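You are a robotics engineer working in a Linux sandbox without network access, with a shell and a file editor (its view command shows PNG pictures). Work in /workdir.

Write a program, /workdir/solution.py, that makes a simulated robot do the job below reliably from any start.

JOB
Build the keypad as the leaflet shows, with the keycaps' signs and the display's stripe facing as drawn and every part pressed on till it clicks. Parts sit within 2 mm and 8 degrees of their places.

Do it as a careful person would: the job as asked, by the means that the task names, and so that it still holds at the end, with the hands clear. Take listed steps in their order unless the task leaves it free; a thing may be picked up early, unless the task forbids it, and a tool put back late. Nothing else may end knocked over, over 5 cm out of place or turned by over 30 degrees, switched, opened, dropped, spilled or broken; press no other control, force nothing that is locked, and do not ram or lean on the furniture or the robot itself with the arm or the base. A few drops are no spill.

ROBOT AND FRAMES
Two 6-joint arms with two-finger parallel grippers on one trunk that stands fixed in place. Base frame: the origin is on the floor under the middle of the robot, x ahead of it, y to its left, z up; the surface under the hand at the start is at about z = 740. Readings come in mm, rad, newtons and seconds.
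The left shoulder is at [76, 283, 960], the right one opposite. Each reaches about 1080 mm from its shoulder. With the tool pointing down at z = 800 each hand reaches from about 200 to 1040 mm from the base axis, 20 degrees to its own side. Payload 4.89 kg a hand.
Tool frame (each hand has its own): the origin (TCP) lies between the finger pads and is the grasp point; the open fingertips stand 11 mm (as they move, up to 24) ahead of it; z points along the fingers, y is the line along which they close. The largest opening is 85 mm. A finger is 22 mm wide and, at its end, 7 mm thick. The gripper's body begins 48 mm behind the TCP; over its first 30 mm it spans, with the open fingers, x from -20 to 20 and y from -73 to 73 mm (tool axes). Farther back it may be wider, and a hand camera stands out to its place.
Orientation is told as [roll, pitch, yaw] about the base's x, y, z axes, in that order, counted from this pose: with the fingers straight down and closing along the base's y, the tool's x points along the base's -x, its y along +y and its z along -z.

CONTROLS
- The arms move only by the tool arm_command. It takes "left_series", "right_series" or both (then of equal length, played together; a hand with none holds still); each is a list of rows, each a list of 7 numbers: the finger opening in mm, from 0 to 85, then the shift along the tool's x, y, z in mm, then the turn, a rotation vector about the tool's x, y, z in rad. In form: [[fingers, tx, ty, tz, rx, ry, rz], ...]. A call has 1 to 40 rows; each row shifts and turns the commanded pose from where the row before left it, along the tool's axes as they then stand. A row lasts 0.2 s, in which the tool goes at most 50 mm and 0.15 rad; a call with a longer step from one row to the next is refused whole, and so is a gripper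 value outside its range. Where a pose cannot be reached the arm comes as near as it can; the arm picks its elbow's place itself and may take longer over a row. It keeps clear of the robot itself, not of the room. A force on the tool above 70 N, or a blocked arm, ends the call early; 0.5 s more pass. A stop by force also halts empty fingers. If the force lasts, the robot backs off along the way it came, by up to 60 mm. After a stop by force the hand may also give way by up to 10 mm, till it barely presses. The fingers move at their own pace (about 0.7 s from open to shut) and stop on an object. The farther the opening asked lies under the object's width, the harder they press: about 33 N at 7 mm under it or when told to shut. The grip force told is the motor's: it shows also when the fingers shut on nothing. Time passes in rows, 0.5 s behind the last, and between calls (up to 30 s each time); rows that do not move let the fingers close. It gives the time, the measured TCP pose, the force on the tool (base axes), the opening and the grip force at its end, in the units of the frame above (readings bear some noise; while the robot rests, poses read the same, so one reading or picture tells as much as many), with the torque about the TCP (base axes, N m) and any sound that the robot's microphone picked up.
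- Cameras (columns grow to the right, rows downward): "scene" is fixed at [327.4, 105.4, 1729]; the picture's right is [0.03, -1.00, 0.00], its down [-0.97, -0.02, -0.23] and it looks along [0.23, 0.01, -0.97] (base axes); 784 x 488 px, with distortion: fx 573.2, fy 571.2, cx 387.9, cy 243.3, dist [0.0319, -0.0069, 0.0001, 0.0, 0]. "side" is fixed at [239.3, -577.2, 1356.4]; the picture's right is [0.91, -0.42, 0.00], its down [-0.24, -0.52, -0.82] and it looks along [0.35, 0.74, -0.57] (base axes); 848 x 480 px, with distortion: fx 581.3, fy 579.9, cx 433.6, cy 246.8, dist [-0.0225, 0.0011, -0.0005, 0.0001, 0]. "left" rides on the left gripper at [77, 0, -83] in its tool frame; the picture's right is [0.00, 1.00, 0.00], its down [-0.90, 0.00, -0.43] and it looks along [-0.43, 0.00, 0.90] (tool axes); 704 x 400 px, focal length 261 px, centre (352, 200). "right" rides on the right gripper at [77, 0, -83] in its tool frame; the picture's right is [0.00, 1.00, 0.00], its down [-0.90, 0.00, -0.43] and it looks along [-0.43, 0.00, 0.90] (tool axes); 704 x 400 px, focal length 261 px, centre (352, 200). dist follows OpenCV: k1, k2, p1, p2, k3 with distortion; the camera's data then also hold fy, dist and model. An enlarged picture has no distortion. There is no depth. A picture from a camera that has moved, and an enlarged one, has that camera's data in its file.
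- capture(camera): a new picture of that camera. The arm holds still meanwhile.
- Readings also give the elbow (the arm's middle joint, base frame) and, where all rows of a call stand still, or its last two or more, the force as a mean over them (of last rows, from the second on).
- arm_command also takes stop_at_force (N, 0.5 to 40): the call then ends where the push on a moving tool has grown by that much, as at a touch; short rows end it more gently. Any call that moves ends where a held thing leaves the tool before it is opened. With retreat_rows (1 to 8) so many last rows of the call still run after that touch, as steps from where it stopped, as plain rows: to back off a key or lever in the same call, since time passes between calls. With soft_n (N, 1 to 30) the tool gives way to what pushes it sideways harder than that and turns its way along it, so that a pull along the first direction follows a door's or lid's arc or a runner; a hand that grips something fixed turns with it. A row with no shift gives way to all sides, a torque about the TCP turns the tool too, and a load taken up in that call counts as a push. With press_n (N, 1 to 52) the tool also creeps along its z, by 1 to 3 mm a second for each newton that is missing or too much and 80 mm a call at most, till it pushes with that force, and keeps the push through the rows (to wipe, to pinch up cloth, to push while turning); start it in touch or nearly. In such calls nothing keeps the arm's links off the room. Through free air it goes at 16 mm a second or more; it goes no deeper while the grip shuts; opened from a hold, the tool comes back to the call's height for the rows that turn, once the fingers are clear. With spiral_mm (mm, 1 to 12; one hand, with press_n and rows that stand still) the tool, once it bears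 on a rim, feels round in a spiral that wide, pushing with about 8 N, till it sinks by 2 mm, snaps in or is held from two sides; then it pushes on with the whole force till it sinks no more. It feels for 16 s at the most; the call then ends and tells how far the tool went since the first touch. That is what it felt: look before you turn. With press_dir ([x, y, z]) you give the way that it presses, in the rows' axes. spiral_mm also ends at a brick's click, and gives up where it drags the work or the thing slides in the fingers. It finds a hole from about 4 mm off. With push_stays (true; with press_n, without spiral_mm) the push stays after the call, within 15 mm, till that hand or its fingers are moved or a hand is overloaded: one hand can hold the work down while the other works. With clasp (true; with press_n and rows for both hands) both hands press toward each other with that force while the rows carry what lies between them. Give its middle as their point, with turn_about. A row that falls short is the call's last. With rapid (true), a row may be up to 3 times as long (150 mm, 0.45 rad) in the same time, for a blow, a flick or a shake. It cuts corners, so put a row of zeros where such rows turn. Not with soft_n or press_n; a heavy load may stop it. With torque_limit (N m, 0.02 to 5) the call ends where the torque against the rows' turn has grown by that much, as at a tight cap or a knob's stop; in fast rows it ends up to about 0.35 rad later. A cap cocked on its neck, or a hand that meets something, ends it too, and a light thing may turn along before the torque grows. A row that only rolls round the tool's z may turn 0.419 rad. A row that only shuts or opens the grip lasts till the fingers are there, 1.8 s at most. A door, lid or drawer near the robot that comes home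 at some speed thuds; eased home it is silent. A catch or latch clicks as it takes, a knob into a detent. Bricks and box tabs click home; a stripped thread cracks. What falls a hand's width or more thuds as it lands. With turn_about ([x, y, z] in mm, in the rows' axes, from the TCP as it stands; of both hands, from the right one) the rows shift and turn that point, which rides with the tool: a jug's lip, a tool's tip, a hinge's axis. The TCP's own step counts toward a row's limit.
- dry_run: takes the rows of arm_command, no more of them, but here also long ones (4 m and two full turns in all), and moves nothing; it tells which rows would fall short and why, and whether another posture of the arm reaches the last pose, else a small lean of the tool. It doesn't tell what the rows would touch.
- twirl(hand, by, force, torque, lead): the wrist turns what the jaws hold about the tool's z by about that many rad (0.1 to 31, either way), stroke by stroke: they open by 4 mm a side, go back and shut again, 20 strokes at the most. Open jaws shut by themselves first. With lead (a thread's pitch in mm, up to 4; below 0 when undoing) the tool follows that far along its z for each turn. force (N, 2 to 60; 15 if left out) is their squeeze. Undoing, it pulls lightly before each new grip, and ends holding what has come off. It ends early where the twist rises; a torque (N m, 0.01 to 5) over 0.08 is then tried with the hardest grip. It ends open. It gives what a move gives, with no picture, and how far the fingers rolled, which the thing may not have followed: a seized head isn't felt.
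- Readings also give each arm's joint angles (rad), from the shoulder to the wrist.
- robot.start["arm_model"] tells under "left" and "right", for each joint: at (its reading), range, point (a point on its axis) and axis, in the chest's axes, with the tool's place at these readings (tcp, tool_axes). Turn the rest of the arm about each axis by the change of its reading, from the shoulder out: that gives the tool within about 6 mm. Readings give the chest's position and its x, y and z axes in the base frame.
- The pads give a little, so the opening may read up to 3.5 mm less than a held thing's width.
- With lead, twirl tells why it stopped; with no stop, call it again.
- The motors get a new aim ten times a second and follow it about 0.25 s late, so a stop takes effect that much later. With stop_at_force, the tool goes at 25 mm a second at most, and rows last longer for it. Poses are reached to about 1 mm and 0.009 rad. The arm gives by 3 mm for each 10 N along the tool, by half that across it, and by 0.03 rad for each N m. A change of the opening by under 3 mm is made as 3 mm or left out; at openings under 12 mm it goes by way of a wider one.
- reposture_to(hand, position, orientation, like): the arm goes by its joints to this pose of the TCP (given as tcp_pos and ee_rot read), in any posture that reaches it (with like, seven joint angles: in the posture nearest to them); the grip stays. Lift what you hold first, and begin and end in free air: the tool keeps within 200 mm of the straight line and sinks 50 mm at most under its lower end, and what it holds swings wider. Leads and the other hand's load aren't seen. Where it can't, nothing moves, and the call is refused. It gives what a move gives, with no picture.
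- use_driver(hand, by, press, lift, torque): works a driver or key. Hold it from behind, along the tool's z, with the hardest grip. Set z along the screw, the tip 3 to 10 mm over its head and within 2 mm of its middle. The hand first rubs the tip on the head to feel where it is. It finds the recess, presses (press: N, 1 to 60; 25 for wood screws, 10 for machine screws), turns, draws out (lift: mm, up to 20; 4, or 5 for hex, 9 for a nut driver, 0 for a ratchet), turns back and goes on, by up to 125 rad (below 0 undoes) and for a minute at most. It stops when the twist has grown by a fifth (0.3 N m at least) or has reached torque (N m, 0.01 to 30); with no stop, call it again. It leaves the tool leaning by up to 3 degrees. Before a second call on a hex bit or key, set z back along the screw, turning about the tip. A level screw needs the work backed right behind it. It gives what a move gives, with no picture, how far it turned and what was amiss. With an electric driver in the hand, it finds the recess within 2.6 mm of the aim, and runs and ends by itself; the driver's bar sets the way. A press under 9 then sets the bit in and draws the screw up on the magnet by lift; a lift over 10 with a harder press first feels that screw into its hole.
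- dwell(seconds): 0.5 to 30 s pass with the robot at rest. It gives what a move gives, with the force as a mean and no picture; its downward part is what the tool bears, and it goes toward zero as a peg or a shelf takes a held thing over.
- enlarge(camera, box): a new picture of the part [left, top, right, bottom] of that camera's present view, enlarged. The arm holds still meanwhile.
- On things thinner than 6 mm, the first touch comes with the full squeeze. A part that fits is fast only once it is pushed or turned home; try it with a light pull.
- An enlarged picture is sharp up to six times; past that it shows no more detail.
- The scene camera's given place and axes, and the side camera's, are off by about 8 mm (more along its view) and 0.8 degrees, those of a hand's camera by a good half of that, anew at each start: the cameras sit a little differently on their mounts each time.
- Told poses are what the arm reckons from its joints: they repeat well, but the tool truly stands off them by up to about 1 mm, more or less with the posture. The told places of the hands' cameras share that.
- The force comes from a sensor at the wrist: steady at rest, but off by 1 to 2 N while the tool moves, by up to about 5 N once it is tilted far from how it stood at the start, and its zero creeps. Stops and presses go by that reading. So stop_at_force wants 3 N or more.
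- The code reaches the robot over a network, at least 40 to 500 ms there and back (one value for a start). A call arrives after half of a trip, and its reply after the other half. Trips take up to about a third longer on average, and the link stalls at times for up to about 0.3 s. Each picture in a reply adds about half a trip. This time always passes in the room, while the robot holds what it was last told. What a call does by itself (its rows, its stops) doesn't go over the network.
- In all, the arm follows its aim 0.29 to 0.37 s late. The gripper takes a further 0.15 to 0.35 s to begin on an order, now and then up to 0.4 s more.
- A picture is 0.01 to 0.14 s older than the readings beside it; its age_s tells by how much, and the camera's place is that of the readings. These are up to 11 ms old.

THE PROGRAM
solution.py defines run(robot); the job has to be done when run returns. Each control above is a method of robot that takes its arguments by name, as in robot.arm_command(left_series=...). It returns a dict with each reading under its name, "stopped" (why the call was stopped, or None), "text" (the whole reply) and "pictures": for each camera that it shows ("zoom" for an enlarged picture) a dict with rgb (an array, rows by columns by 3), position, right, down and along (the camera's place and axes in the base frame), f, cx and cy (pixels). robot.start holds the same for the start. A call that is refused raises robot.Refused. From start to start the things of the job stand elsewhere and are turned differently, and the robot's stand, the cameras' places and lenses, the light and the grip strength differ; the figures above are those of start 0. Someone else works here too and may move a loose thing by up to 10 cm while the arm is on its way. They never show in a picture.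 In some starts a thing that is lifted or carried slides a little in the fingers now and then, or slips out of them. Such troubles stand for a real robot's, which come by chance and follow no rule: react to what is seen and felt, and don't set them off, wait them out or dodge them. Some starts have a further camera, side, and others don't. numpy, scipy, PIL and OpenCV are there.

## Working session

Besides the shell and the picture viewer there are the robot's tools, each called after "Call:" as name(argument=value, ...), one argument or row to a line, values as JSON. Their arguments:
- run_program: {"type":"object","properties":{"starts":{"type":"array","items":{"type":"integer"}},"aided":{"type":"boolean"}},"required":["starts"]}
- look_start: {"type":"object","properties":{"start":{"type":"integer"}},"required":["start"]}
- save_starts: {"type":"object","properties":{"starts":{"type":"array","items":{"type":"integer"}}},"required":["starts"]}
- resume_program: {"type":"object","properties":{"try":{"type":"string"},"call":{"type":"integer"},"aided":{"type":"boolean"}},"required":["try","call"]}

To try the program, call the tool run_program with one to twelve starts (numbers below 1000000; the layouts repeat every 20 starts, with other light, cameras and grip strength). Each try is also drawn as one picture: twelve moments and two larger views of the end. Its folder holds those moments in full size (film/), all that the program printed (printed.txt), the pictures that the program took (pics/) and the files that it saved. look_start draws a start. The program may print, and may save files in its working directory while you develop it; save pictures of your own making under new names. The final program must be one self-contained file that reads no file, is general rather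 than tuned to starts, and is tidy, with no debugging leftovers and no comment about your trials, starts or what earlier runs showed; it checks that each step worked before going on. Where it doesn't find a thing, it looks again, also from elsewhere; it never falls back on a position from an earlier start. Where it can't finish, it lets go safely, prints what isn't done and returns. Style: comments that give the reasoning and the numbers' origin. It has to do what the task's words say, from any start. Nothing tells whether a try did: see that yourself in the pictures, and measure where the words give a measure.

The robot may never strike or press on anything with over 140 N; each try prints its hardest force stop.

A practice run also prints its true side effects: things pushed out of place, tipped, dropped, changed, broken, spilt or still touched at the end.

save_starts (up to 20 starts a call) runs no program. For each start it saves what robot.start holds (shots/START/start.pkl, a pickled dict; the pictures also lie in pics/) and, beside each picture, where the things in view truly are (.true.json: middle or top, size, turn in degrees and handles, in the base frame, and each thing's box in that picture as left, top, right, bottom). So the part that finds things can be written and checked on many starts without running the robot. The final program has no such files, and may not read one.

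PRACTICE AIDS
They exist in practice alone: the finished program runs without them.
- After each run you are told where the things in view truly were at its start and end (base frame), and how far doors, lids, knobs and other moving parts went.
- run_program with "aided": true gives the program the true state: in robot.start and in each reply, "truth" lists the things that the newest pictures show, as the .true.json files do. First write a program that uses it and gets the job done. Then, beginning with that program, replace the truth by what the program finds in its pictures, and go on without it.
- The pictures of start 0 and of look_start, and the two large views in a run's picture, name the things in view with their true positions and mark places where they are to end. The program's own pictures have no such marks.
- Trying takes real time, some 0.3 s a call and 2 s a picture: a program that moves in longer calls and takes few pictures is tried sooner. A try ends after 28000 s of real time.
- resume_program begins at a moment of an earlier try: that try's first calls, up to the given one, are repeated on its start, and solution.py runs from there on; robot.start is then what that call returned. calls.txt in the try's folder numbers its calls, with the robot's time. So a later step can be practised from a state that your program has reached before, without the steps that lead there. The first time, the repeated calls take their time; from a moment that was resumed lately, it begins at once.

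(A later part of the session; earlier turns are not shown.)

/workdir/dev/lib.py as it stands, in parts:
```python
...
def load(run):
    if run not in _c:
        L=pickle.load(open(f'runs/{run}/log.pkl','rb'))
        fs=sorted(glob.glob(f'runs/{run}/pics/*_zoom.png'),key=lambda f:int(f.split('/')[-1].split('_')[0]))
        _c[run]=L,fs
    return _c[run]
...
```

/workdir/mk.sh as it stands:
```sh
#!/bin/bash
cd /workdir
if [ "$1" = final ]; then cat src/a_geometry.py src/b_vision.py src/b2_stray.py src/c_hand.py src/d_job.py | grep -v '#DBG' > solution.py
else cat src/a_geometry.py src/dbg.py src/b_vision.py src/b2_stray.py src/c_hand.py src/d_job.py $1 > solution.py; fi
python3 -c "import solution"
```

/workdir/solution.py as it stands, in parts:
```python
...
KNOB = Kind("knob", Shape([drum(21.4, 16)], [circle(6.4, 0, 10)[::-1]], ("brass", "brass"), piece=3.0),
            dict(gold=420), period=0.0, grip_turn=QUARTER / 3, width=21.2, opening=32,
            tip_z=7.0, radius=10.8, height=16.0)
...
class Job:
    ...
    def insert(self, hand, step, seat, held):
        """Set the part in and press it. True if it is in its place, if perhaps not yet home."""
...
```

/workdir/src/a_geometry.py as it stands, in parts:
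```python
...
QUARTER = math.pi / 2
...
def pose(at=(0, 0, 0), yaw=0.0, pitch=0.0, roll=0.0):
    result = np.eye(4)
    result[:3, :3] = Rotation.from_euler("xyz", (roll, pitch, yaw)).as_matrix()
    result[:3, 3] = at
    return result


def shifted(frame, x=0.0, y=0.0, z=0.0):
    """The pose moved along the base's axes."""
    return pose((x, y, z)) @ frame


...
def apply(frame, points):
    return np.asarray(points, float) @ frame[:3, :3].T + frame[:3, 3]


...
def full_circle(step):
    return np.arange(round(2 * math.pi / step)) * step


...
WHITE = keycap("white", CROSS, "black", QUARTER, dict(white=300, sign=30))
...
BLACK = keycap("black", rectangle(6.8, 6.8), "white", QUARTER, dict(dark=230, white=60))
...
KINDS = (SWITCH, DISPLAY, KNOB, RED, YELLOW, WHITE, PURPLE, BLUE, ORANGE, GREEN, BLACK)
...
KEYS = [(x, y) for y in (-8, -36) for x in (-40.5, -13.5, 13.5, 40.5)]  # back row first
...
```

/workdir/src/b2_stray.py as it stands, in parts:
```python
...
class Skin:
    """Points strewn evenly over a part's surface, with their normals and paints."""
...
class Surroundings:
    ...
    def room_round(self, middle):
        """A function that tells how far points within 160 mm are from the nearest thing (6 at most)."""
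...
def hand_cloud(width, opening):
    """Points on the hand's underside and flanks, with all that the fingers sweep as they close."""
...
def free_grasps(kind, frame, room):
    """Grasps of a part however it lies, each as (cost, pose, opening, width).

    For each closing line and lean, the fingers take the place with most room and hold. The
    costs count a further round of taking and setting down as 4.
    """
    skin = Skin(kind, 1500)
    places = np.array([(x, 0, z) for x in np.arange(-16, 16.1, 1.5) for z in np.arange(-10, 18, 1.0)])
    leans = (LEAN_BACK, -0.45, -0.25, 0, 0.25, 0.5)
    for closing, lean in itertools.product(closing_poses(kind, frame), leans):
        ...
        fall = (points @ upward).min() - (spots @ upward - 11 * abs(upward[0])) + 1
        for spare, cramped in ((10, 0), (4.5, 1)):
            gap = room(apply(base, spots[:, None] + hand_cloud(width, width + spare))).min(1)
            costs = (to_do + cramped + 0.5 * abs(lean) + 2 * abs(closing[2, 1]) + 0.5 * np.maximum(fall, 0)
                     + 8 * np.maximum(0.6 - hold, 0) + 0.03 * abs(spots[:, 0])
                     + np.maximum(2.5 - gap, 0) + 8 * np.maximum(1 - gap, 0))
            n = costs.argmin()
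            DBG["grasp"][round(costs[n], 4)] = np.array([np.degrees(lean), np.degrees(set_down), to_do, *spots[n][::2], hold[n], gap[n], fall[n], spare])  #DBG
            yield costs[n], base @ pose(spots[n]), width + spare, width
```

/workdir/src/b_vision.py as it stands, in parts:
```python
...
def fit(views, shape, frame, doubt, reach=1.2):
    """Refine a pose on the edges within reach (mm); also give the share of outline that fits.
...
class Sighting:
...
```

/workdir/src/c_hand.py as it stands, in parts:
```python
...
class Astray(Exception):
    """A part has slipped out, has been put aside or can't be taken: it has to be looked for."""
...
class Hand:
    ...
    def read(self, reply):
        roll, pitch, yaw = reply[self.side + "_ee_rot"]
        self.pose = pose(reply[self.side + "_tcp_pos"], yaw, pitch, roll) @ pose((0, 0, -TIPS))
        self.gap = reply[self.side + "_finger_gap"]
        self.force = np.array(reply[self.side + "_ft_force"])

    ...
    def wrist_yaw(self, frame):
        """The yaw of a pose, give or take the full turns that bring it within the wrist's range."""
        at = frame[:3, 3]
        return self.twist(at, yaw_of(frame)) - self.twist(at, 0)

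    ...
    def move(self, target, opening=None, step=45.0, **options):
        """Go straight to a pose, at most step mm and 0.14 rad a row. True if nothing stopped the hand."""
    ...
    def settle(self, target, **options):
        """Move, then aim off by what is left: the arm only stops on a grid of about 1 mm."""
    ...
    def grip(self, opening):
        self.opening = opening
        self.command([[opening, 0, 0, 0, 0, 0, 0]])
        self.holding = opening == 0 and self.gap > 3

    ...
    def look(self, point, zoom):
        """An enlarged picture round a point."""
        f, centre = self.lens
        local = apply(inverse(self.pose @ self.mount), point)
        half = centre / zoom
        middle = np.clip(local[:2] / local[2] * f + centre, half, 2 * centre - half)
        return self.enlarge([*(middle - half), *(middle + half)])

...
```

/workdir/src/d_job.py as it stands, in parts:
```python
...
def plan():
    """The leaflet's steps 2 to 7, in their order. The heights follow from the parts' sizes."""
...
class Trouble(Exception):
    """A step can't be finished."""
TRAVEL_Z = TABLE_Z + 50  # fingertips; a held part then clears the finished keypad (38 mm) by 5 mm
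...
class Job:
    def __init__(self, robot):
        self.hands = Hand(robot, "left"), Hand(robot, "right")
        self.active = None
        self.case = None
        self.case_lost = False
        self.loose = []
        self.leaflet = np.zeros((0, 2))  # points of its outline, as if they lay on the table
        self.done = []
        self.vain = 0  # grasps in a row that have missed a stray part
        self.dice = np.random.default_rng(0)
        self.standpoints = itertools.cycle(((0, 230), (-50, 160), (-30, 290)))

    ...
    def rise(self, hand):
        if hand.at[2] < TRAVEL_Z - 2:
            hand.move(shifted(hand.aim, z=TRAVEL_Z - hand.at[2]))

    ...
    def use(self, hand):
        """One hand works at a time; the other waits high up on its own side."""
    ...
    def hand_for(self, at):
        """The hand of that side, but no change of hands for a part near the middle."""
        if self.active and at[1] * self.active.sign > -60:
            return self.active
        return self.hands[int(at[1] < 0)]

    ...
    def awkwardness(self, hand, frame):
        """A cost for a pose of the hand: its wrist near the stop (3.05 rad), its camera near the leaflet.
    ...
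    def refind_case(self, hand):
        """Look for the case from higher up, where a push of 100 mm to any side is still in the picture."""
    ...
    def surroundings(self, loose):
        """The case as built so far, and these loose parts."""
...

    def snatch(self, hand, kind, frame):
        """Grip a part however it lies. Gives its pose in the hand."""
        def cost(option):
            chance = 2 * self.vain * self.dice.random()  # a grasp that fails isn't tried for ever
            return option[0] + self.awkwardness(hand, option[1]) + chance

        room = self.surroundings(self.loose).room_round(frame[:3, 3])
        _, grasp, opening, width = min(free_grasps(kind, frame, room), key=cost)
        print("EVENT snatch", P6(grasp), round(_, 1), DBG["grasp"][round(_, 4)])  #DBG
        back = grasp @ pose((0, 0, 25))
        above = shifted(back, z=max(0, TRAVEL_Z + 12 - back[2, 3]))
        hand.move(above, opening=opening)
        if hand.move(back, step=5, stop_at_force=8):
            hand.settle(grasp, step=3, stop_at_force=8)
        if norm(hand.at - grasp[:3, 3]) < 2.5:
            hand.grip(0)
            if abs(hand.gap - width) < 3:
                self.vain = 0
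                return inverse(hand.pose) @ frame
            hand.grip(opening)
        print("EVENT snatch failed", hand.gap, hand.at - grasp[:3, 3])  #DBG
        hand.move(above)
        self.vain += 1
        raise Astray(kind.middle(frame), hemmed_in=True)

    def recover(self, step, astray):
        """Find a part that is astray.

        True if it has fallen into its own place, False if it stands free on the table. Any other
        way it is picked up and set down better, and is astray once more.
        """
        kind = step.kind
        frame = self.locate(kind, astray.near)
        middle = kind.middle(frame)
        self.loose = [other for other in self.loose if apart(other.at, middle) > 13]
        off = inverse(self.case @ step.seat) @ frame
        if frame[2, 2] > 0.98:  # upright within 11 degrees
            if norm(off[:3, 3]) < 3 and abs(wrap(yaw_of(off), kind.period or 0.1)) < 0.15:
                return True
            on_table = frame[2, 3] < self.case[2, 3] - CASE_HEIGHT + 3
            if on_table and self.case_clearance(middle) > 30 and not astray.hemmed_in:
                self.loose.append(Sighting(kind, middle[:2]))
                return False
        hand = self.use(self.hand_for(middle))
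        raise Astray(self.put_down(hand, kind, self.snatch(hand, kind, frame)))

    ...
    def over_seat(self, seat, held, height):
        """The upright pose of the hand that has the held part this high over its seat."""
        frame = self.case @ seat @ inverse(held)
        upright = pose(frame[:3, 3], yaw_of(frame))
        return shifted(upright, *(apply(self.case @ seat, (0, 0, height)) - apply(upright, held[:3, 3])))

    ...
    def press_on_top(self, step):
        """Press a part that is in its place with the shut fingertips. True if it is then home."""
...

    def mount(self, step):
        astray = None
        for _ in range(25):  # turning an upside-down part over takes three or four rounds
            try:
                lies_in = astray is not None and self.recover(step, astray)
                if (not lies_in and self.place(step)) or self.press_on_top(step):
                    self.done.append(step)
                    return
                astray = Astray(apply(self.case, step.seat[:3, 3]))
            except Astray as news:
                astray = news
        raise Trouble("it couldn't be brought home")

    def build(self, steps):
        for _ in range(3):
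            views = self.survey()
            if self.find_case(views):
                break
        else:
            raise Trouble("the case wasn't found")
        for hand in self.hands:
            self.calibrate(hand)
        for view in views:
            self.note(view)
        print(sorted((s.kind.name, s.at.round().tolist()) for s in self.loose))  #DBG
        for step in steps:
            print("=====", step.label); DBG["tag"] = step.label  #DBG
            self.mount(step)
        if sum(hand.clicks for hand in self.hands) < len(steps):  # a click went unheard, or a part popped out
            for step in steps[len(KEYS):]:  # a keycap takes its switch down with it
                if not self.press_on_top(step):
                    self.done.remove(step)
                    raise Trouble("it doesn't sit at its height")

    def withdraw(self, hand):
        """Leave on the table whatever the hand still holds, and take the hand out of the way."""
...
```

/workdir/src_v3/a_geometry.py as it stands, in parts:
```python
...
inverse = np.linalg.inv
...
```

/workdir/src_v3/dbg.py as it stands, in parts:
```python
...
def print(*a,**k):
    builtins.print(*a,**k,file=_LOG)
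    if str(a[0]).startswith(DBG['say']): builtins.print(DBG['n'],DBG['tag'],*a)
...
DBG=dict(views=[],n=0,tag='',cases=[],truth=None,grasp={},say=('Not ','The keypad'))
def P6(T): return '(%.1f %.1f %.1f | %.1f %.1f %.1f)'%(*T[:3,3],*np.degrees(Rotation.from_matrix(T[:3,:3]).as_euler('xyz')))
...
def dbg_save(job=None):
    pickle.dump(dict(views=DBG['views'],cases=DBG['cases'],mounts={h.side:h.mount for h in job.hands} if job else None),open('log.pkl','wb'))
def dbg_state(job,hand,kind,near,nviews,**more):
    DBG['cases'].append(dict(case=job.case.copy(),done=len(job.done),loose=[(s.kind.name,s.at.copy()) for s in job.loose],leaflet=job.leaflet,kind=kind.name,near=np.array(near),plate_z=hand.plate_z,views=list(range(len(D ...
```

```bash
cd /workdir && sed -n 1450,1460p runs/025*14*/log.txt | cut -c1-200; grep -n "" runs/025_start14/calls.txt | sed -n '1,3p;1025,1035p' | cut -c1-160; python3 - <<'E'
import pickle
d=pickle.load(open('runs/025_start14/log.pkl','rb'))
print([(i,c['kind'],c['done'],d['views'][c['views'][0]]['n']) for i,c in enumerate(d['cases'])])
E
cat dev/ev2.py; cat src/x_drop.py
```

```text
   #1062 r 1 (648.1 -172.1 747.5 | -0.1 0.0 -0.1) gap 31.6 F [-0.7 -0.4 -1.5]   
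   #1063 r 1 (647.9 -172.9 747.3 | -0.1 0.0 -0.1) gap 20.9 F [ 0.4 -0.2 -0.4]   
   #1064 r 1 (647.6 -173.2 790.0 | -0.1 0.0 -0.1) gap 20.9 F [-0.8  0.  -1. ]   
   #1065 r 7 (573.7 -16.4 789.6 | 0.0 -0.1 10.8) gap 20.9 F [-0.7 -0.5 -0.9]   
   #1066 r 5 (552.0 28.8 789.5 | 0.0 -0.1 10.8) gap 29.3 F [-0.5 -0.7 -0.9]   
EVENT lost inject
   #1067 r 4 (602.6 57.0 929.1 | 0.0 -0.2 0.0) gap 29.3 F [-0.7 -0.7 -1.4]   
   #1068 view 269
case (573.1 56.7 759.9 | 0.0 0.0 113.4) (573.0 56.3 759.9 | 0.0 0.0 113.5) 1.0 98
   #1069 r 9 (551.1 29.2 949.1 | -0.1 -0.2 68.8) gap 85.3 F [-0.4 -0.1 -1.2]   
   #1070 view 270
1:1 1.6 s arm_command
2:2 1.8 s enlarge
3:3 3.6 s arm_command
1025:1025 1836.6 s arm_command
1026:1026 1837.6 s arm_command
1027:1027 1838.6 s arm_command
1028:1028 1840.7 s arm_command
1029:1029 1841.7 s arm_command
1030:1030 1845.6 s arm_command
1031:1031 1845.7 s enlarge
1032:1032 1847.5 s arm_command
1033:1033 1848.6 s arm_command
1034:1034 1848.7 s enlarge
1035:1035 1850.8 s arm_command
[(0, 'switch', 0, 53), (1, 'switch', 1, 102), (2, 'switch', 1, 125), (3, 'switch', 3, 213), (4, 'switch', 4, 261), (5, 'switch', 6, 333), (6, 'switch', 6, 357), (7, 'switch', 6, 380), (8, 'switch', 7, 428), (9, 'switch', 7, 451), (10, 'switch', 7, 459), (11, 'switch', 7, 482), (12, 'display', 8, 532), (13, 'display', 8, 555), (14, 'red keycap', 9, 606), (15, 'red keycap', 9, 631), (16, 'red keycap', 9, 654), (17, 'white keycap', 11, 728), (18, 'blue keycap', 13, 804), (19, 'orange keycap', 14, 853), (20, 'orange keycap', 14, 877), (21, 'green keycap', 15, 926), (22, 'green keycap', 15, 951), (23, 'green keycap', 15, 974), (24, 'knob', 18, 1074), (25, 'knob', 18, 1092), (26, 'knob', 18, 1110), (27, 'knob', 18, 1128), (28, 'knob', 18, 1146), (29, 'knob', 18, 1164), (30, 'knob', 18,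 1182), (31, 'knob', 18, 1200), (32, 'knob', 18, 1224), (33, 'knob', 18, 1232), (34, 'knob', 18, 1250), (35, 'knob', 18, 1268), (36, 'knob', 18, 1291), (37, 'knob', 18, 1314), (38, 'knob', 18, 1337)]
import sys,re,glob
for run in sorted(sum((glob.glob(f'/workdir/runs/{a}*') for a in sys.argv[1:]),[])):
    tag='';n='';lost=0;sn=0;out=[]
    for l in open(f'{run}/log.txt'):
        l=l.rstrip()
        if l.startswith('====='): tag=l[6:]
        m=re.match(r'\s+#(\d+)',l)
        if m: n=m.group(1)
        show=l.startswith(('Not ',)) or re.search(r'HEARD.*pop',l)
        if l.startswith('EVENT'):
            w=l.split()[1]
            if w=='lost': lost+=1
            elif w=='examined': show=float(l.split()[-1])<0.42
            elif w=='snatch': sn+=1; show='failed' in l or float(l.split(')')[1].split()[0])>9
            elif w=='top': show='pressed' in l and int(l.split()[-1])<0
            elif w not in('inject','put'): show=True
        if show: out.append(' '.join((n,tag[:9],'|',re.sub(r'\s+',' ',l.replace('EVENT ','')).replace('[ ','[')[:140])))
    print('##',run.split('/')[-1],'calls',n,'lost',lost,'snatches',sn); print('\n'.join(out))

def run(robot):
    job, steps = Job(robot), plan()
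    rng = np.random.default_rng(int(robot.start["pictures"]["scene"]["rgb"].sum()) % 100000)
    order = dict(zip((0,1,2,3,4,5,6,7,8,9,10,11), (1,3,5,7,8,9,11,11,14,16,16,17)))
    k = order[int(rng.integers(12))]
    try:
        job.build(steps[:k])
        step = steps[k]
        DBG["tag"] = step.label
        hand, held = job.fetch(step)
        job.rise(hand)
        spot = apply(job.case, (rng.uniform(-55, 55), rng.uniform(-45, 35), 0))
        yaw = yaw_of(job.case @ job.placings(hand, step, held)[1] @ inverse(held)) + rng.uniform(-.6, .6)
        d = (spot[:2] - hand.at[:2]) / apart(spot, hand.at)
        hand.move(pose((*(spot[:2] - 40 * d), TRAVEL_Z), yaw), step=25)
        hand.holding = False
        hand.move(pose((*(spot[:2] + 25 * d), TRAVEL_Z), yaw), step=16, opening=40)
        near = spot
        for yaw, ahead in ((-2.0, 0), (0, 0), (2.0, 0), (1.57, 70)):
            if job.camera_clearance(near, yaw) < 15: yaw = np.clip(yaw, -1.5, 1.5)
            hand.move(pose((*near[:2], TABLE_Z + 62), yaw) @ pose((ahead, 0, 0)), opening=85)
            hand.look(np.r_[near[:2], TABLE_Z + 25], 1.6)
        dbg_state(job, hand, step.kind, near, 4)
    except (Trouble, Dropped) as trouble:
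        print("Not finished:", trouble)
    finally:
        dbg_save(job)
```

```bash
cd /workdir && python3 - <<'E'
import glob,re
for run in sorted(glob.glob('runs/02[0-5]*')+glob.glob('runs/01[5-9]*')):
    try: L=[l for l in open(run+'/log.txt') if l.startswith(('EVENT','====='))]
    except: continue
    tag=''
    for i,l in enumerate(L):
        if l.startswith('====='): tag=l[6:].strip()
        m=re.match(r'EVENT snatch \(.*\) (\S+) \[(.*)\]',l)
        if m:
            v=[float(x) for x in m.group(2).split()]
            if len(v)==9 and (v[6]<1 or 'failed' in L[i+1]) and '025_start14' not in run: print(run[5:],tag,m.group(1),'lean',v[0],'hold',v[5],'gap',v[6],'spare',v[8],'FAILED' if 'failed' in L[i+1] else 'ok')
E
```

```text
022_start1 switch 4 27.2 lean 14.32 hold 0.22 gap -0.4 spare 4.5 FAILED
022_start1 switch 4 27.5 lean 14.32 hold 0.22 gap -0.44 spare 4.5 ok
022_start1 black keycap 16.4 lean 28.65 hold 0.16 gap 0.33 spare 4.5 ok
023_start4 right knob 9.7 lean -25.78 hold 0.65 gap 1.11 spare 10.0 FAILED
023_start7 green keycap 4.4 lean -35.0 hold 0.63 gap 2.56 spare 10.0 FAILED
023_start7 green keycap 8.4 lean -35.0 hold 0.27 gap 2.34 spare 10.0 FAILED
023_start7 green keycap 8.5 lean -35.0 hold 0.25 gap 2.51 spare 10.0 FAILED
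024_start8 green keycap 6.9 lean -14.32 hold 0.35 gap 2.43 spare 10.0 FAILED
024_start8 green keycap 7.5 lean -25.78 hold 0.21 gap 2.39 spare 10.0 FAILED
024_start8 green keycap 7.7 lean -25.78 hold 0.2 gap 2.25 spare 10.0 FAILED
024_start8 green keycap 7.5 lean -25.78 hold 0.19 gap 2.71 spare 10.0 FAILED
024_start8 green keycap 6.4 lean -14.32 hold 0.47 gap 2.05 spare 10.0 FAILED
024_start9 switch 7 1.7 lean -35.0 hold 0.6 gap 6.0 spare 10.0 FAILED
025_start11 blue keycap 21.2 lean -35.0 hold 0.15 gap 0.27 spare 4.5 ok
```

```bash
cd /workdir && cp -r src src_v4 && python3 - <<'E'
import re
p='src/b2_stray.py'; s=open(p).read()
s=s.replace('"""Grasps of a part however it lies, each as (cost, pose, opening, width).','"""Grasps of a part however it lies, each as (cost, pose, opening, width, room for the hand).')
s=s.replace("yield costs[n], base @ pose(spots[n]), width + spare, width\n","yield costs[n], base @ pose(spots[n]), width + spare, width, gap[n]\n")
s+='''

def free_pushes(kind, frame, room):
    """Ways to push a part 25 mm with the flank of the shut fingers, each as (cost, start, end)."""
    body, middle, fingers = apply(frame, Skin(kind).points), kind.middle(frame), hand_cloud(0, 0)
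    for yaw, depth, aside, sense in itertools.product(full_circle(QUARTER / 6), (2, 4), (-5, 0, 5), (-1, 1)):
        way, tips = sense * pose(yaw=yaw)[:3, 0], body[:, 2].max() - depth
        behind = ((body[body[:, 2] > tips] - middle) @ way).min() - 14  # half a finger, and 3 mm
        start = pose((*(middle + behind * way)[:2], tips), yaw) @ pose((0, aside, 0))
        gap = min(room(apply(start, fingers) + along * way).min() for along in (0, 14, 28))
        ahead = room(body + np.array([4, 8, 16, 25])[:, None, None] * way)  # the part's room on its way
        cost = 8 * max(1 - gap, 0) + 20 * np.maximum(-ahead, 0).mean() - ahead.mean() + 0.1 * abs(aside)
        yield cost, start, shifted(start, *(28 * way))
'''
open(p,'w').write(s)
p='src/d_job.py'; s=open(p).read()
a=s.index("    def snatch(self"); b=s.index("    def recover(self")
s=s[:a]+'''    def best_of(self, hand, options):
        """The cheapest of some (cost, pose, ...), with more and more left to chance as tries fail."""
        return min(options, key=lambda option: option[0] + self.awkwardness(hand, option[1])
                   + 2 * self.vain * self.dice.random())

    def dislodge(self, hand, kind, frame, room):
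        """Push a part gently toward open ground. Gives where it may then lie."""
        _, start, end = self.best_of(hand, free_pushes(kind, frame, room))
        print("EVENT push", P6(start), P6(end), round(_, 1))  #DBG
        hand.move(shifted(start, z=max(10, TRAVEL_Z - start[2, 3])), opening=0)
        if hand.move(start, step=4, stop_at_force=5):
            hand.move(end, step=3, stop_at_force=4)  # more would slide the case
        pushed = hand.at - start[:3, 3]
        self.rise(hand)
        return kind.middle(frame) + pushed

    def snatch(self, hand, kind, frame):
        """Grip a part however it lies. Gives its pose in the hand.

        Where no grasp has room, the part is pushed instead. Each third try does the other thing.
        """
        room = self.surroundings(self.loose).room_round(frame[:3, 3])
        _, grasp, opening, width, gap = self.best_of(hand, free_grasps(kind, frame, room))
        self.vain += 1
        if (gap < 0) != (self.vain % 3 == 0):
            raise Astray(self.dislodge(hand, kind, frame, room))
        print("EVENT snatch", P6(grasp), round(_, 1), DBG["grasp"][round(_, 4)])  #DBG
        back = grasp @ pose((0, 0, 25))
        above = shifted(back, z=max(0, TRAVEL_Z + 12 - back[2, 3]))
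        hand.move(above, opening=opening)
        unloaded = hand.force[2]
        if hand.move(back, step=5, stop_at_force=8):
            hand.settle(grasp, step=3, stop_at_force=8)
        if norm(hand.at - grasp[:3, 3]) < 2.5:
            hand.grip(0)
            held = inverse(hand.pose) @ frame
            if abs(hand.gap - width) < 3:
                hand.move(shifted(hand.aim, z=8), step=4)
                if unloaded - hand.force[2] < 2:  # if the part is wedged, the case's 6 N come along
                    self.vain = 0
                    return held
                print("EVENT wedged", unloaded, hand.force)  #DBG
                hand.move(shifted(hand.aim, z=-8), step=4)
            hand.grip(opening)
        print("EVENT snatch failed", hand.gap, hand.at - grasp[:3, 3])  #DBG
        hand.move(above)
        raise Astray(kind.middle(frame), hemmed_in=True)

'''+s[b:]
s=s.replace("self.vain = 0  # grasps in a row that have missed a stray part","self.vain = 0  # tries in a row to get hold of a stray part")
s=s.replace('''                self.loose.append(Sighting(kind, middle[:2]))
                return False''','''                self.loose.append(Sighting(kind, middle[:2]))
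                self.vain = 0
                return False''')
open(p,'w').write(s)
E
cat > dev/mkresume.py <<'E'
import sys,pickle,numpy as np
run,idx=sys.argv[1],int(sys.argv[2])
d=pickle.load(open(f'/workdir/runs/{run}/log.pkl','rb')); c=d['cases'][idx]
v=d['views'][c['views'][0]]
print('resume at call',v['n'],file=sys.stderr)
yaws={}
print(f'''
def run(robot):
    steps = plan()
    class R:
        def __getattr__(self, k): return getattr(robot, k)
    r = R(); r.start = dict(robot.start)
    fake = dict(position=[0,0,0], right=[1,0,0], down=[0,1,0], along=[0,0,1], f=F_, cx=352, cy=200)
    r.start["pictures"] = dict(left=fake, right=fake)
    job = Job(r)
    mounts = {({k:m.tolist() for k,m in d['mounts'].items()})}
    for h in job.hands: h.mount = np.array(mounts[h.side]); h.calibrated = True; h.plate_z = {c['plate_z']}; h.yaw = h.wrist_yaw(h.aim)
    job.case = np.array({c['case'].tolist()})
    job.leaflet = np.array({c['leaflet'].round(1).tolist()})
    job.loose = [Sighting([k for k in KINDS if k.name == n][0], np.array(at)) for n, at in {[(n,a.tolist()) for n,a in c['loose']]}]
    job.done = steps[:{c['done']}]
    job.active = job.hands[{int(v['side']=='right')}]
    job.hands[0].clicks = {c['done']}
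    first = [True]
    _place = job.place
    def place(step):
        if first[0]:
            first[0] = False
            raise Astray(np.array({c['near'].tolist()}))
        return _place(step)
    job.place = place
    try:
        for step in steps[{c['done']}:{c['done']}+1]:
            print("=====", step.label); DBG["tag"] = step.label
            job.mount(step)
        print("The keypad: step done")
    except Trouble as t:
        print("Not done", t)
    dbg_save(job)
    for hand in job.hands: job.withdraw(hand)
F_ = 261
''')
E
python3 - <<'E'
import pickle
s=pickle.load(open('/workdir/shots/14/start.pkl','rb'))
print({k:(s['pictures'][k]['f'],s['pictures'][k]['cx'],s['pictures'][k]['cy']) for k in s['pictures']})
E
python3 dev/mkresume.py 025_start14 24 > src/x_resume.py; ./mk.sh src/x_resume.py
```

```text
{'scene': (652.6, 387.9, 243.3), 'right': (260.9, 352.0, 200.0), 'left': (260.9, 352.0, 200.0), 'side': (638.7, 433.6, 246.8)}resume at call 1074
```

```bash
cd /workdir && sed -i 's/^F_ = 261/F_ = 260.9/' dev/mkresume.py src/x_resume.py && ./mk.sh src/x_resume.py
```

```text
(no output)
```

Call:
resume_program(
  try="025_start14",
  call=1074,
)

```text
start 14: the program ran to its end; ended at 2652 s after 359 calls; force stops 0; side effects: none; picture: runs/026_start14/film.png
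truly, at the start (base frame, mm): keypad case middle [582.0, 58.0, 756.0], turned 115.0 degrees; key switch middle [730.0, 5.0, 748.0], turned 40.0 degrees; key switch middle [523.0, 249.0, 748.0], turned -15.0 degrees; key switch middle [657.0, 226.0, 748.0], turned 97.0 degrees; key switch middle [472.0, 65.0, 748.0], turned 105.0 degrees; key switch middle [748.0, 53.0, 748.0], turned -81.0 degrees; key switch middle [581.0, -85.0, 748.0], turned 145.0 degrees; key switch middle [516.0, 185.0, 748.0], turned 158.0 degrees; key switch middle [580.0, 296.0, 748.0], turned -144.0 degrees; red keycap middle [557.0, -123.0, 745.0], turned 166.0 degrees; yellow keycap middle [718.0, -190.0, 745.0], turned 113.0 degrees; white keycap middle [731.0, 142.0, 745.0], turned 16.0 degrees; purple keycap middle [586.0, -268.0, 745.0], turned -56.0 degrees; blue keycap middle [539.0, -179.0, 745.0], turned 157.0 degrees; orange keycap middle [626.0, 181.0, 745.0], turned -83.0 degrees; green keycap middle [470.0, 152.0, 745.0], turned -179.0 degrees
truly, at the end (base frame, mm): keypad case middle [574.0, 57.0, 756.0], turned 114.0 degrees; key switch middle [587.0, 47.0, 763.0], turned 114.0 degrees; key switch middle [612.0, 59.0, 763.0], turned -66.0 degrees; key switch middle [623.0, 34.0, 763.0], turned -66.0 degrees; key switch middle [601.0, 83.0, 763.0], turned 114.0 degrees; key switch middle [576.0, 72.0, 763.0], turned 24.0 degrees; key switch middle [598.0, 23.0, 763.0], turned -66.0 degrees; key switch middle [565.0, 97.0, 763.0], turned 114.0 degrees; key switch middle [591.0, 108.0, 763.0], turned -66.0 degrees; red keycap middle [598.0, 23.0, 771.0], turned 114.0 degrees; yellow keycap middle [587.0, 47.0, 771.0], turned 114.0 degrees; white keycap middle [576.0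, 72.0, 771.0], turned -156.0 degrees; purple keycap middle [565.0, 97.0, 771.0], turned 114.0 degrees; blue keycap middle [623.0, 34.0, 771.0], turned 114.0 degrees; orange keycap middle [612.0, 59.0, 771.0], turned 114.0 degrees; green keycap middle [601.0, 83.0, 771.0], turned 114.0 degrees
357 right knob The keypad: step done
```

```bash
cd /workdir; grep -E "EVENT|HEARD|stopped" runs/026_start14/log.txt | cut -c1-190
```

```text
EVENT examined [576.   16.  770.9] (575.0 17.0 770.9 | 91.7 24.2 147.4) 0.66 0.6
EVENT push (580.9 -4.9 779.7 | 0.0 0.0 105.0) (573.6 22.1 779.7 | 0.0 0.0 105.0) -3.6
   #17 r 10 (580.0 0.1 780.3 | -0.2 0.1 105.1) gap 0.0 F [ 0.3 -0.5  1.4] {'stop_at_force': 4} stopped in row 4 (right hand): the force on the tool changed by as much as was asked; the comma
EVENT examined [576.   16.  770.9] (574.5 17.3 771.1 | 87.9 26.2 -35.4) 0.7 0.61
EVENT push (558.6 33.2 777.9 | 0.0 0.0 -45.0) (578.4 13.4 777.9 | 0.0 0.0 -45.0) -3.8
   #35 r 10 (563.4 28.8 779.3 | 0.0 0.2 -45.0) gap 0.0 F [-1.2 -0.1  0.9] {'stop_at_force': 4} stopped in row 5 (right hand): the force on the tool changed by as much as was asked; the comma
EVENT examined [576.   16.  770.9] (575.1 16.6 771.3 | 90.2 8.6 -39.2) 0.66 0.59
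EVENT snatch (572.2 13.0 767.0 | 0.0 -14.3 50.7) 14.9 [-14.32  65.     0.57  -5.5   -3.     0.56  -0.24  -2.54   4.5 ]
   #53 r 9 (571.9 12.4 768.1 | -0.3 -14.2 51.0) gap 26.0 F [-0.2  0.2  0.2] {'stop_at_force': 8} stopped in row 9 (right hand): the force on the tool changed by as much as was asked; the com
EVENT wedged -1.2 [ 0.6  1.6 -6.1]
EVENT snatch failed 25.6 [-0.7  -0.69  1.41]
EVENT examined [576.   16.  770.9] (574.8 16.1 770.8 | -89.6 -78.1 141.0) 0.66 0.59
EVENT push (585.3 -3.7 779.5 | 0.0 0.0 -75.0) (578.0 23.3 779.5 | 0.0 0.0 -75.0) -3.1
   #75 r 10 (582.9 4.7 779.9 | -0.2 0.0 -75.1) gap 0.0 F [-0.9 -0.5  0. ] {'stop_at_force': 4} stopped in row 6 (right hand): the force on the tool changed by as much as was asked; the comma
EVENT examined [576.   16.  770.9] (573.7 16.9 770.9 | -94.1 50.1 -40.1) 0.62 0.6
EVENT push (559.8 30.8 779.9 | 0.0 0.0 -45.0) (579.6 11.0 779.9 | 0.0 0.0 -45.0) -3.9
   #93 r 10 (565.2 25.9 780.7 | 0.1 -0.1 -44.9) gap 0.0 F [-0.5  0.4  0.6] {'stop_at_force': 4} stopped in row 5 (right hand): the force on the tool changed by as much as was asked; the comm
EVENT examined [576.   16.  770.9] (575.0 15.8 771.0 | 79.0 82.9 -50.8) 0.65 0.6
EVENT snatch (573.0 13.4 767.1 | 0.0 -14.3 50.1) 17.9 [-14.32  65.     0.49  -4.    -3.     0.63  -0.63  -0.95   4.5 ]
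EVENT wedged -1.0 [-0.8 -1.7 -4.9]
EVENT snatch failed 25.6 [0.91 0.27 0.82]
EVENT examined [576.   20.  770.9] (575.9 18.9 771.0 | -89.0 -56.1 140.0) 0.62 0.59
EVENT push (581.8 -3.3 779.7 | 0.0 0.0 105.0) (574.6 23.8 779.7 | 0.0 0.0 105.0) -3.7
   #135 r 10 (580.0 2.7 780.8 | 0.3 0.0 105.3) gap 0.0 F [-0.3 -0.1  1.5] {'stop_at_force': 4} stopped in row 4 (right hand): the force on the tool changed by as much as was asked; the comma
EVENT examined [576.   20.  770.9] (576.7 17.4 770.8 | 89.2 -57.0 136.3) 0.67 0.59
EVENT push (569.2 40.3 777.5 | 0.0 0.0 -60.0) (583.2 16.1 777.5 | 0.0 0.0 -60.0) -2.6
   #153 r 10 (574.2 33.3 779.4 | 0.1 -0.2 -60.3) gap 0.0 F [-2.   0.   0.5] {'stop_at_force': 4} stopped in row 5 (right hand): the force on the tool changed by as much as was asked; the com
EVENT examined [580.   16.  770.9] (578.6 15.3 771.2 | 88.4 -0.6 -48.4) 0.68 0.6
EVENT push (594.4 -0.5 778.0 | 0.0 0.0 135.0) (574.6 19.3 778.0 | 0.0 0.0 135.0) -2.6
   #172 r 10 (590.0 4.4 778.9 | -0.3 -0.2 135.0) gap 0.0 F [-0.8 -0.8  0.7] {'stop_at_force': 4} stopped in row 5 (right hand): the force on the tool changed by as much as was asked; the com
EVENT examined [580.   16.  770.9] (577.3 16.4 770.9 | -84.9 -60.8 127.4) 0.6 0.58
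EVENT push (588.0 -4.4 777.8 | 0.0 0.0 -75.0) (580.8 22.6 777.8 | 0.0 0.0 -75.0) -3.3
   #191 r 10 (585.5 4.2 778.5 | -0.1 0.1 -74.9) gap 0.0 F [-0.6 -1.3  1.3] {'stop_at_force': 4} stopped in row 6 (right hand): the force on the tool changed by as much as was asked; the comm
EVENT examined [576.   20.  770.9] (575.8 18.3 770.9 | -89.9 -14.5 133.8) 0.62 0.59
EVENT push (558.2 28.9 779.6 | 0.0 0.0 135.0) (578.0 9.1 779.6 | 0.0 0.0 135.0) -2.8
   #209 r 10 (565.6 21.6 780.4 | 0.0 0.2 134.9) gap 0.0 F [-1.4 -0.5  2.1] {'stop_at_force': 4} stopped in row 6 (right hand): the force on the tool changed by as much as was asked; the comm
EVENT examined [580.   16.  770.9] (578.5 15.0 770.8 | -87.6 -30.7 132.2) 0.64 0.59
EVENT push (589.8 -4.6 777.7 | 0.0 0.0 -60.0) (575.8 19.6 777.7 | 0.0 0.0 -60.0) -3.3
   #227 r 10 (585.8 2.9 778.4 | -0.4 0.1 -59.7) gap 0.0 F [-1.1  0.3 -0.5] {'stop_at_force': 4} stopped in row 5 (right hand): the force on the tool changed by as much as was asked; the comm
EVENT examined [576.   20.  770.9] (575.6 18.3 771.1 | -83.7 -75.8 -52.3) 0.65 0.58
EVENT push (561.7 32.2 780.0 | 0.0 0.0 -45.0) (581.5 12.4 780.0 | 0.0 0.0 -45.0) -4.1
   #245 r 10 (570.1 23.7 781.0 | 0.0 -0.3 -44.9) gap 0.0 F [-0.6 -0.4  1.2] {'stop_at_force': 4} stopped in row 7 (right hand): the force on the tool changed by as much as was asked; the com
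EVENT examined [580.   16.  770.9] (578.5 15.3 771.2 | 90.8 53.3 -46.4) 0.63 0.59
EVENT snatch (575.6 12.6 768.2 | 0.0 0.0 43.0) 8.3 [ 0.   65.    1.33 -4.   -3.    0.58  0.42 -3.14 10.  ]
EVENT put down (600.0 -80.0 740.3 | -0.0 65.0 -90.0) 8.1 14.6
   #270 r 7 (599.5 -79.9 755.1 | 0.2 65.2 -90.2) gap 20.9 F [2.9 1.1 0.8] {'stop_at_force': 6} stopped in row 7 (right hand): the force on the tool changed by as much as was asked; the comma
EVENT examined [600.  -88.  748.3] (599.5 -88.4 749.2 | 179.9 0.5 15.1) 0.9 0.74
EVENT snatch (600.8 -88.4 747.6 | -0.3 -25.8 -1.2) 5.2 [-25.78  61.76   4.     0.5   -2.     0.56   2.45   1.16  10.  ]
EVENT put down (600.0 -80.0 740.3 | 0.0 61.8 -90.0) 6.7 9.7
   #294 r 7 (599.9 -79.8 749.9 | -0.3 61.6 -89.9) gap 20.9 F [2.3 1.4 0.6] {'stop_at_force': 6} stopped in row 7 (right hand): the force on the tool changed by as much as was asked; the comm
EVENT examined [600.  -80.  748.3] (600.3 -81.8 750.5 | 89.2 19.3 179.9) 0.77 0.75
EVENT snatch (600.2 -78.9 745.7 | 0.0 -14.3 -89.8) 0.8 [-14.32  65.     0.52  -4.    -4.     0.68   2.65  -0.65  10.  ]
EVENT put down (600.0 -80.0 740.3 | -0.0 65.0 -90.0) 5.9 12.0
   #318 r 7 (599.9 -79.9 752.2 | -0.5 65.0 -90.4) gap 20.9 F [3.  1.4 0.8] {'stop_at_force': 6} stopped in row 7 (right hand): the force on the tool changed by as much as was asked; the comm
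EVENT examined [600.  -88.  748.3] (599.7 -87.1 748.7 | -0.3 0.4 -22.8) 0.93 0.78
   #349 r 11 (527.0 87.0 770.6 | 0.1 -0.3 53.7) gap 21.1 F [ 0.  -0.3 -0.2] {'stop_at_force': 6} stopped in row 11 (right hand): the force on the tool changed by as much as was asked; the co
   #354 r 1 (527.1 86.8 769.2 | 0.0 -0.4 53.7) gap 21.1 F [-2.3 -3.  14.9]   HEARD snap
```

```bash
cd /workdir && cat > dev/t23.py <<'E'
import sys,pickle,numpy as np,math
sys.path.insert(0,'/workdir')
import solution as S
from solution import *
from builtins import print
d=pickle.load(open('/workdir/runs/025_start14/log.pkl','rb')); c=d['cases'][24]
job=S.Job.__new__(S.Job); job.case=c['case']; job.done=plan()[:18]
frame=pose((575.0,17.0,770.9),*np.radians((147.4,24.2,91.7)))@pose((0,0,-8))
room=job.surroundings([]).room_round(frame[:3,3])
body=apply(frame,Skin(KNOB).points)
res={}
for cost,start,end in free_pushes(KNOB,frame,room):
    way=(end-start)[:3,3]/28
    a=round(math.degrees(math.atan2(way[1],way[0])))
    gaps=[round(float(room(apply(start,hand_cloud(0,0))+k*way).min()),1) for k in (0,7,14,28)]
    if a not in res or cost<res[a][0]: res[a]=(round(cost,1),gaps,[round(float(room(body+k*way).min()),1) for k in (0,2,4,8,16,25)],round(start[2,3],1))
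for a in sorted(res): print(a,res[a])
E
python3 dev/t23.py
```

```text
-165 (np.float32(5.9), [3.5, 3.5, 3.5, 1.0], [0.3, -0.9, -2.4, -5.3, -7.6, -6.2], np.float64(779.7))
-150 (np.float32(8.7), [3.5, 3.5, 3.5, 1.0], [0.3, -1.2, -3.0, -6.4, -7.4, -7.4], np.float64(779.7))
-135 (np.float32(9.0), [3.5, 3.5, 3.5, 1.0], [0.3, -1.4, -3.3, -6.8, -6.2, -7.2], np.float64(779.7))
-120 (np.float32(9.3), [3.5, 3.5, 3.5, 1.0], [0.3, -1.4, -3.4, -6.9, -5.9, -7.6], np.float64(779.7))
-105 (np.float32(9.1), [3.5, 3.5, 3.5, 1.0], [0.3, -1.3, -3.1, -6.9, -6.7, -7.5], np.float64(779.7))
-90 (np.float32(5.8), [3.5, 3.5, 2.9, 1.0], [0.3, -1.2, -2.7, -6.0, -7.6, -5.9], np.float64(779.7))
-75 (np.float32(1.0), [3.8, 4.4, 1.6, 1.0], [0.3, -0.8, -2.1, -4.6, -7.0, -1.0], np.float64(779.7))
-60 (np.float32(-2.2), [6.0, 4.6, 1.2, 1.0], [0.3, -0.4, -1.2, -3.0, -3.9, 0.3], np.float64(779.7))
-45 (np.float32(-3.7), [5.7, 3.0, 1.6, 1.6], [0.3, 0.1, -0.5, -1.5, -0.3, 0.3], np.float64(777.7))
-30 (np.float32(-2.4), [3.4, 1.6, 1.6, 1.7], [0.3, -0.2, -1.4, -2.9, -3.4, -3.4], np.float64(779.7))
-15 (np.float32(0.6), [1.2, 1.0, 1.0, 1.1], [0.3, -0.6, -2.2, -4.1, -4.8, -4.7], np.float64(779.7))
0 (np.float32(2.3), [1.0, 1.0, 1.0, 1.0], [0.3, -0.9, -2.7, -4.5, -4.8, -4.4], np.float64(779.7))
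15 (np.float32(2.2), [1.0, 1.0, 1.0, 1.0], [0.3, -1.0, -3.0, -4.7, -4.4, -3.3], np.float64(779.7))
30 (np.float32(2.9), [1.0, 1.0, 1.0, 1.4], [0.3, -1.0, -3.0, -4.7, -4.7, -4.3], np.float64(779.7))
45 (np.float32(3.2), [1.0, 1.0, 1.0, 3.4], [0.3, -0.9, -2.7, -4.7, -4.9, -4.9], np.float64(779.7))
60 (np.float32(1.4), [1.0, 1.0, 1.0, 3.5], [0.3, -0.7, -2.2, -4.7, -4.3, -4.6], np.float64(779.7))
75 (np.float32(-0.7), [1.0, 1.0, 1.0, 1.5], [0.3, -0.3, -1.5, -3.6, -2.7, -4.8], np.float64(779.7))
90 (np.float32(-1.8), [1.0, 1.0, 1.0, 1.0], [0.3, 0.1, -0.6, -2.1, -1.5, -4.4], np.float64(779.7))
105 (np.float32(-3.5), [1.0, 1.0, 1.0, 1.0], [0.3, 0.3, 0.3, -0.2, -2.7, -2.7], np.float64(779.7))
120 (np.float32(-2.7), [1.2, 1.0, 1.0, 1.1], [0.3, 0.3, 0.3, -0.4, -3.4, -3.5], np.float64(779.7))
135 (np.float32(-1.7), [2.7, 1.8, 1.6, 1.6], [0.3, 0.3, 0.3, -0.7, -3.5, -3.5], np.float64(777.7))
150 (np.float32(-0.9), [1.5, 1.5, 1.5, 1.6], [0.3, 0.3, 0.3, -0.9, -3.5, -3.5], np.float64(777.7))
165 (np.float32(-0.0), [3.5, 3.5, 1.2, 1.0], [0.3, -0.1, -0.7, -2.0, -3.5, -3.5], np.float64(779.7))
180 (np.float32(2.3), [3.5, 3.5, 1.9, 1.0], [0.3, -0.6, -1.6, -3.8, -7.2, -3.5], np.float64(779.7))
```

```bash
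cd /workdir && sed -n 283,306p src/d_job.py && python3 - <<'E'
p='src/d_job.py'; s=open(p).read()
a=s.index("    def mount(self, step)"); b=s.index("    def build(self")
s=s[:a]+'''    def mount(self, step, astray=None):
        for _ in range(40):  # turning an upside-down part over takes four rounds, freeing a wedged one ten
            try:
                lies_in = astray is not None and self.recover(step, astray)
                if (not lies_in and self.place(step)) or self.press_on_top(step):
                    self.done.append(step)
                    return
                astray = Astray(apply(self.case, step.seat[:3, 3]))
            except Astray as news:
                astray = news
        raise Trouble("it couldn't be brought home")

    def missing(self, steps):
        """Those of these steps whose parts a look from above doesn't show in their places."""
        hand = self.use(self.hand_for(self.case[:2, 3]))
        self.refind_case(hand)
        hand.move(pose(self.case[:3, 3] + (40, 0, 70)), opening=85)
        view = hand.look(self.case[:3, 3], 1.6)
        dbg_state(self, hand, KNOB, self.case[:3, 3], 1)  #DBG
        doubt = (1, 1, 0, 0, 0, 0)
        print("EVENT final", [round(fit([view], step.kind.shape, self.case @ step.seat, doubt)[1], 2) for step in steps])  #DBG
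        return [step for step in steps if fit([view], step.kind.shape, self.case @ step.seat, doubt)[1] < 0.0]

'''+s[b:]
s=s.replace('''        if sum(hand.clicks for hand in self.hands) < len(steps):  # a click went unheard, or a part popped out
            for step in steps[len(KEYS):]:  # a keycap takes its switch down with it
''','''        in_sight = steps[len(KEYS):]  # a keycap shows for its switch, and takes it down with it
        for step in self.missing(in_sight):
            self.done.remove(step)
            self.mount(step, Astray(apply(self.case, step.seat[:3, 3])))
        if sum(hand.clicks for hand in self.hands) < len(steps):  # a click went unheard, or a part popped out
            for step in in_sight:
''')
open(p,'w').write(s)
E
cat > src/x_strip.py <<'E'

_bring, _SEEN = Job.bring, set()
def bring(job, hand, step, held):
    if step.label not in _SEEN and step.kind in (WHITE, BLACK):
        _SEEN.add(step.label)
        job.rise(hand)
        seat = min((pose((8 if step.kind is BLACK else -15, 10.6, 0), t) for t in full_circle(QUARTER)),
                   key=lambda s: job.awkwardness(hand, job.case @ s @ inverse(held)))
        above = job.over_seat(seat, held, 13)
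        hand.move(shifted(above, z=TRAVEL_Z - above[2, 3]), step=25)
        hand.settle(above, step=5)
        hand.grip(hand.gap + 5)
        print("EVENT lost inject")
        raise Astray(hand.at)
    return _bring(job, hand, step, held)
Job.bring = bring
E
./mk.sh src/x_strip.py
```

```text
                   key=cost)

    def take(self, hand, step, near):
        """Measure the part twice, ever closer, and grip it. Gives its pose in the hand, or None."""
        kind, table = step.kind, hand.plate_z - CASE_HEIGHT
        doubt = (3, 3, 0, 0, 0, 0.1 if kind.period else 0)
        hand.move(pose((*near, TABLE_Z + 68)), opening=kind.opening)
        wide = hand.look((*near, table), 2.2)
        self.note(wide)
        sighting = min((each for each in self.loose if each.kind is kind and apart(each.at, near) < 25),
                       key=lambda each: apart(each.at, near), default=None)
        print("wide", [(s.kind.name, s.at) for s in sightings(wide)])  #DBG
        if sighting is None:
            return None
        turned = [pose((*sighting.at, table), yaw) for yaw in np.arange(0, kind.period or 0.1, 0.1)]
        frame, share = fit([wide], kind.shape, search(wide, kind.shape, turned, 6), doubt)
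        grasp = self.choose_grasp(hand, step, sighting, frame)
        print("first", P6(frame), round(share, 2), "clear", round(self.finger_clearance(sighting, grasp), 1))  #DBG
        if share < 0.6 or self.finger_clearance(sighting, grasp) < 0:
            return None
        hand.move(shifted(grasp, z=TRAVEL_Z - grasp[2, 3]))
        hand.move(shifted(grasp, z=table + 32 - grasp[2, 3]))
        better, share = fit([hand.look(kind.middle(frame), kind.zoom)], kind.shape, frame, doubt, 1.6)
        print("second", P6(better), round(share, 2))  #DBG
```

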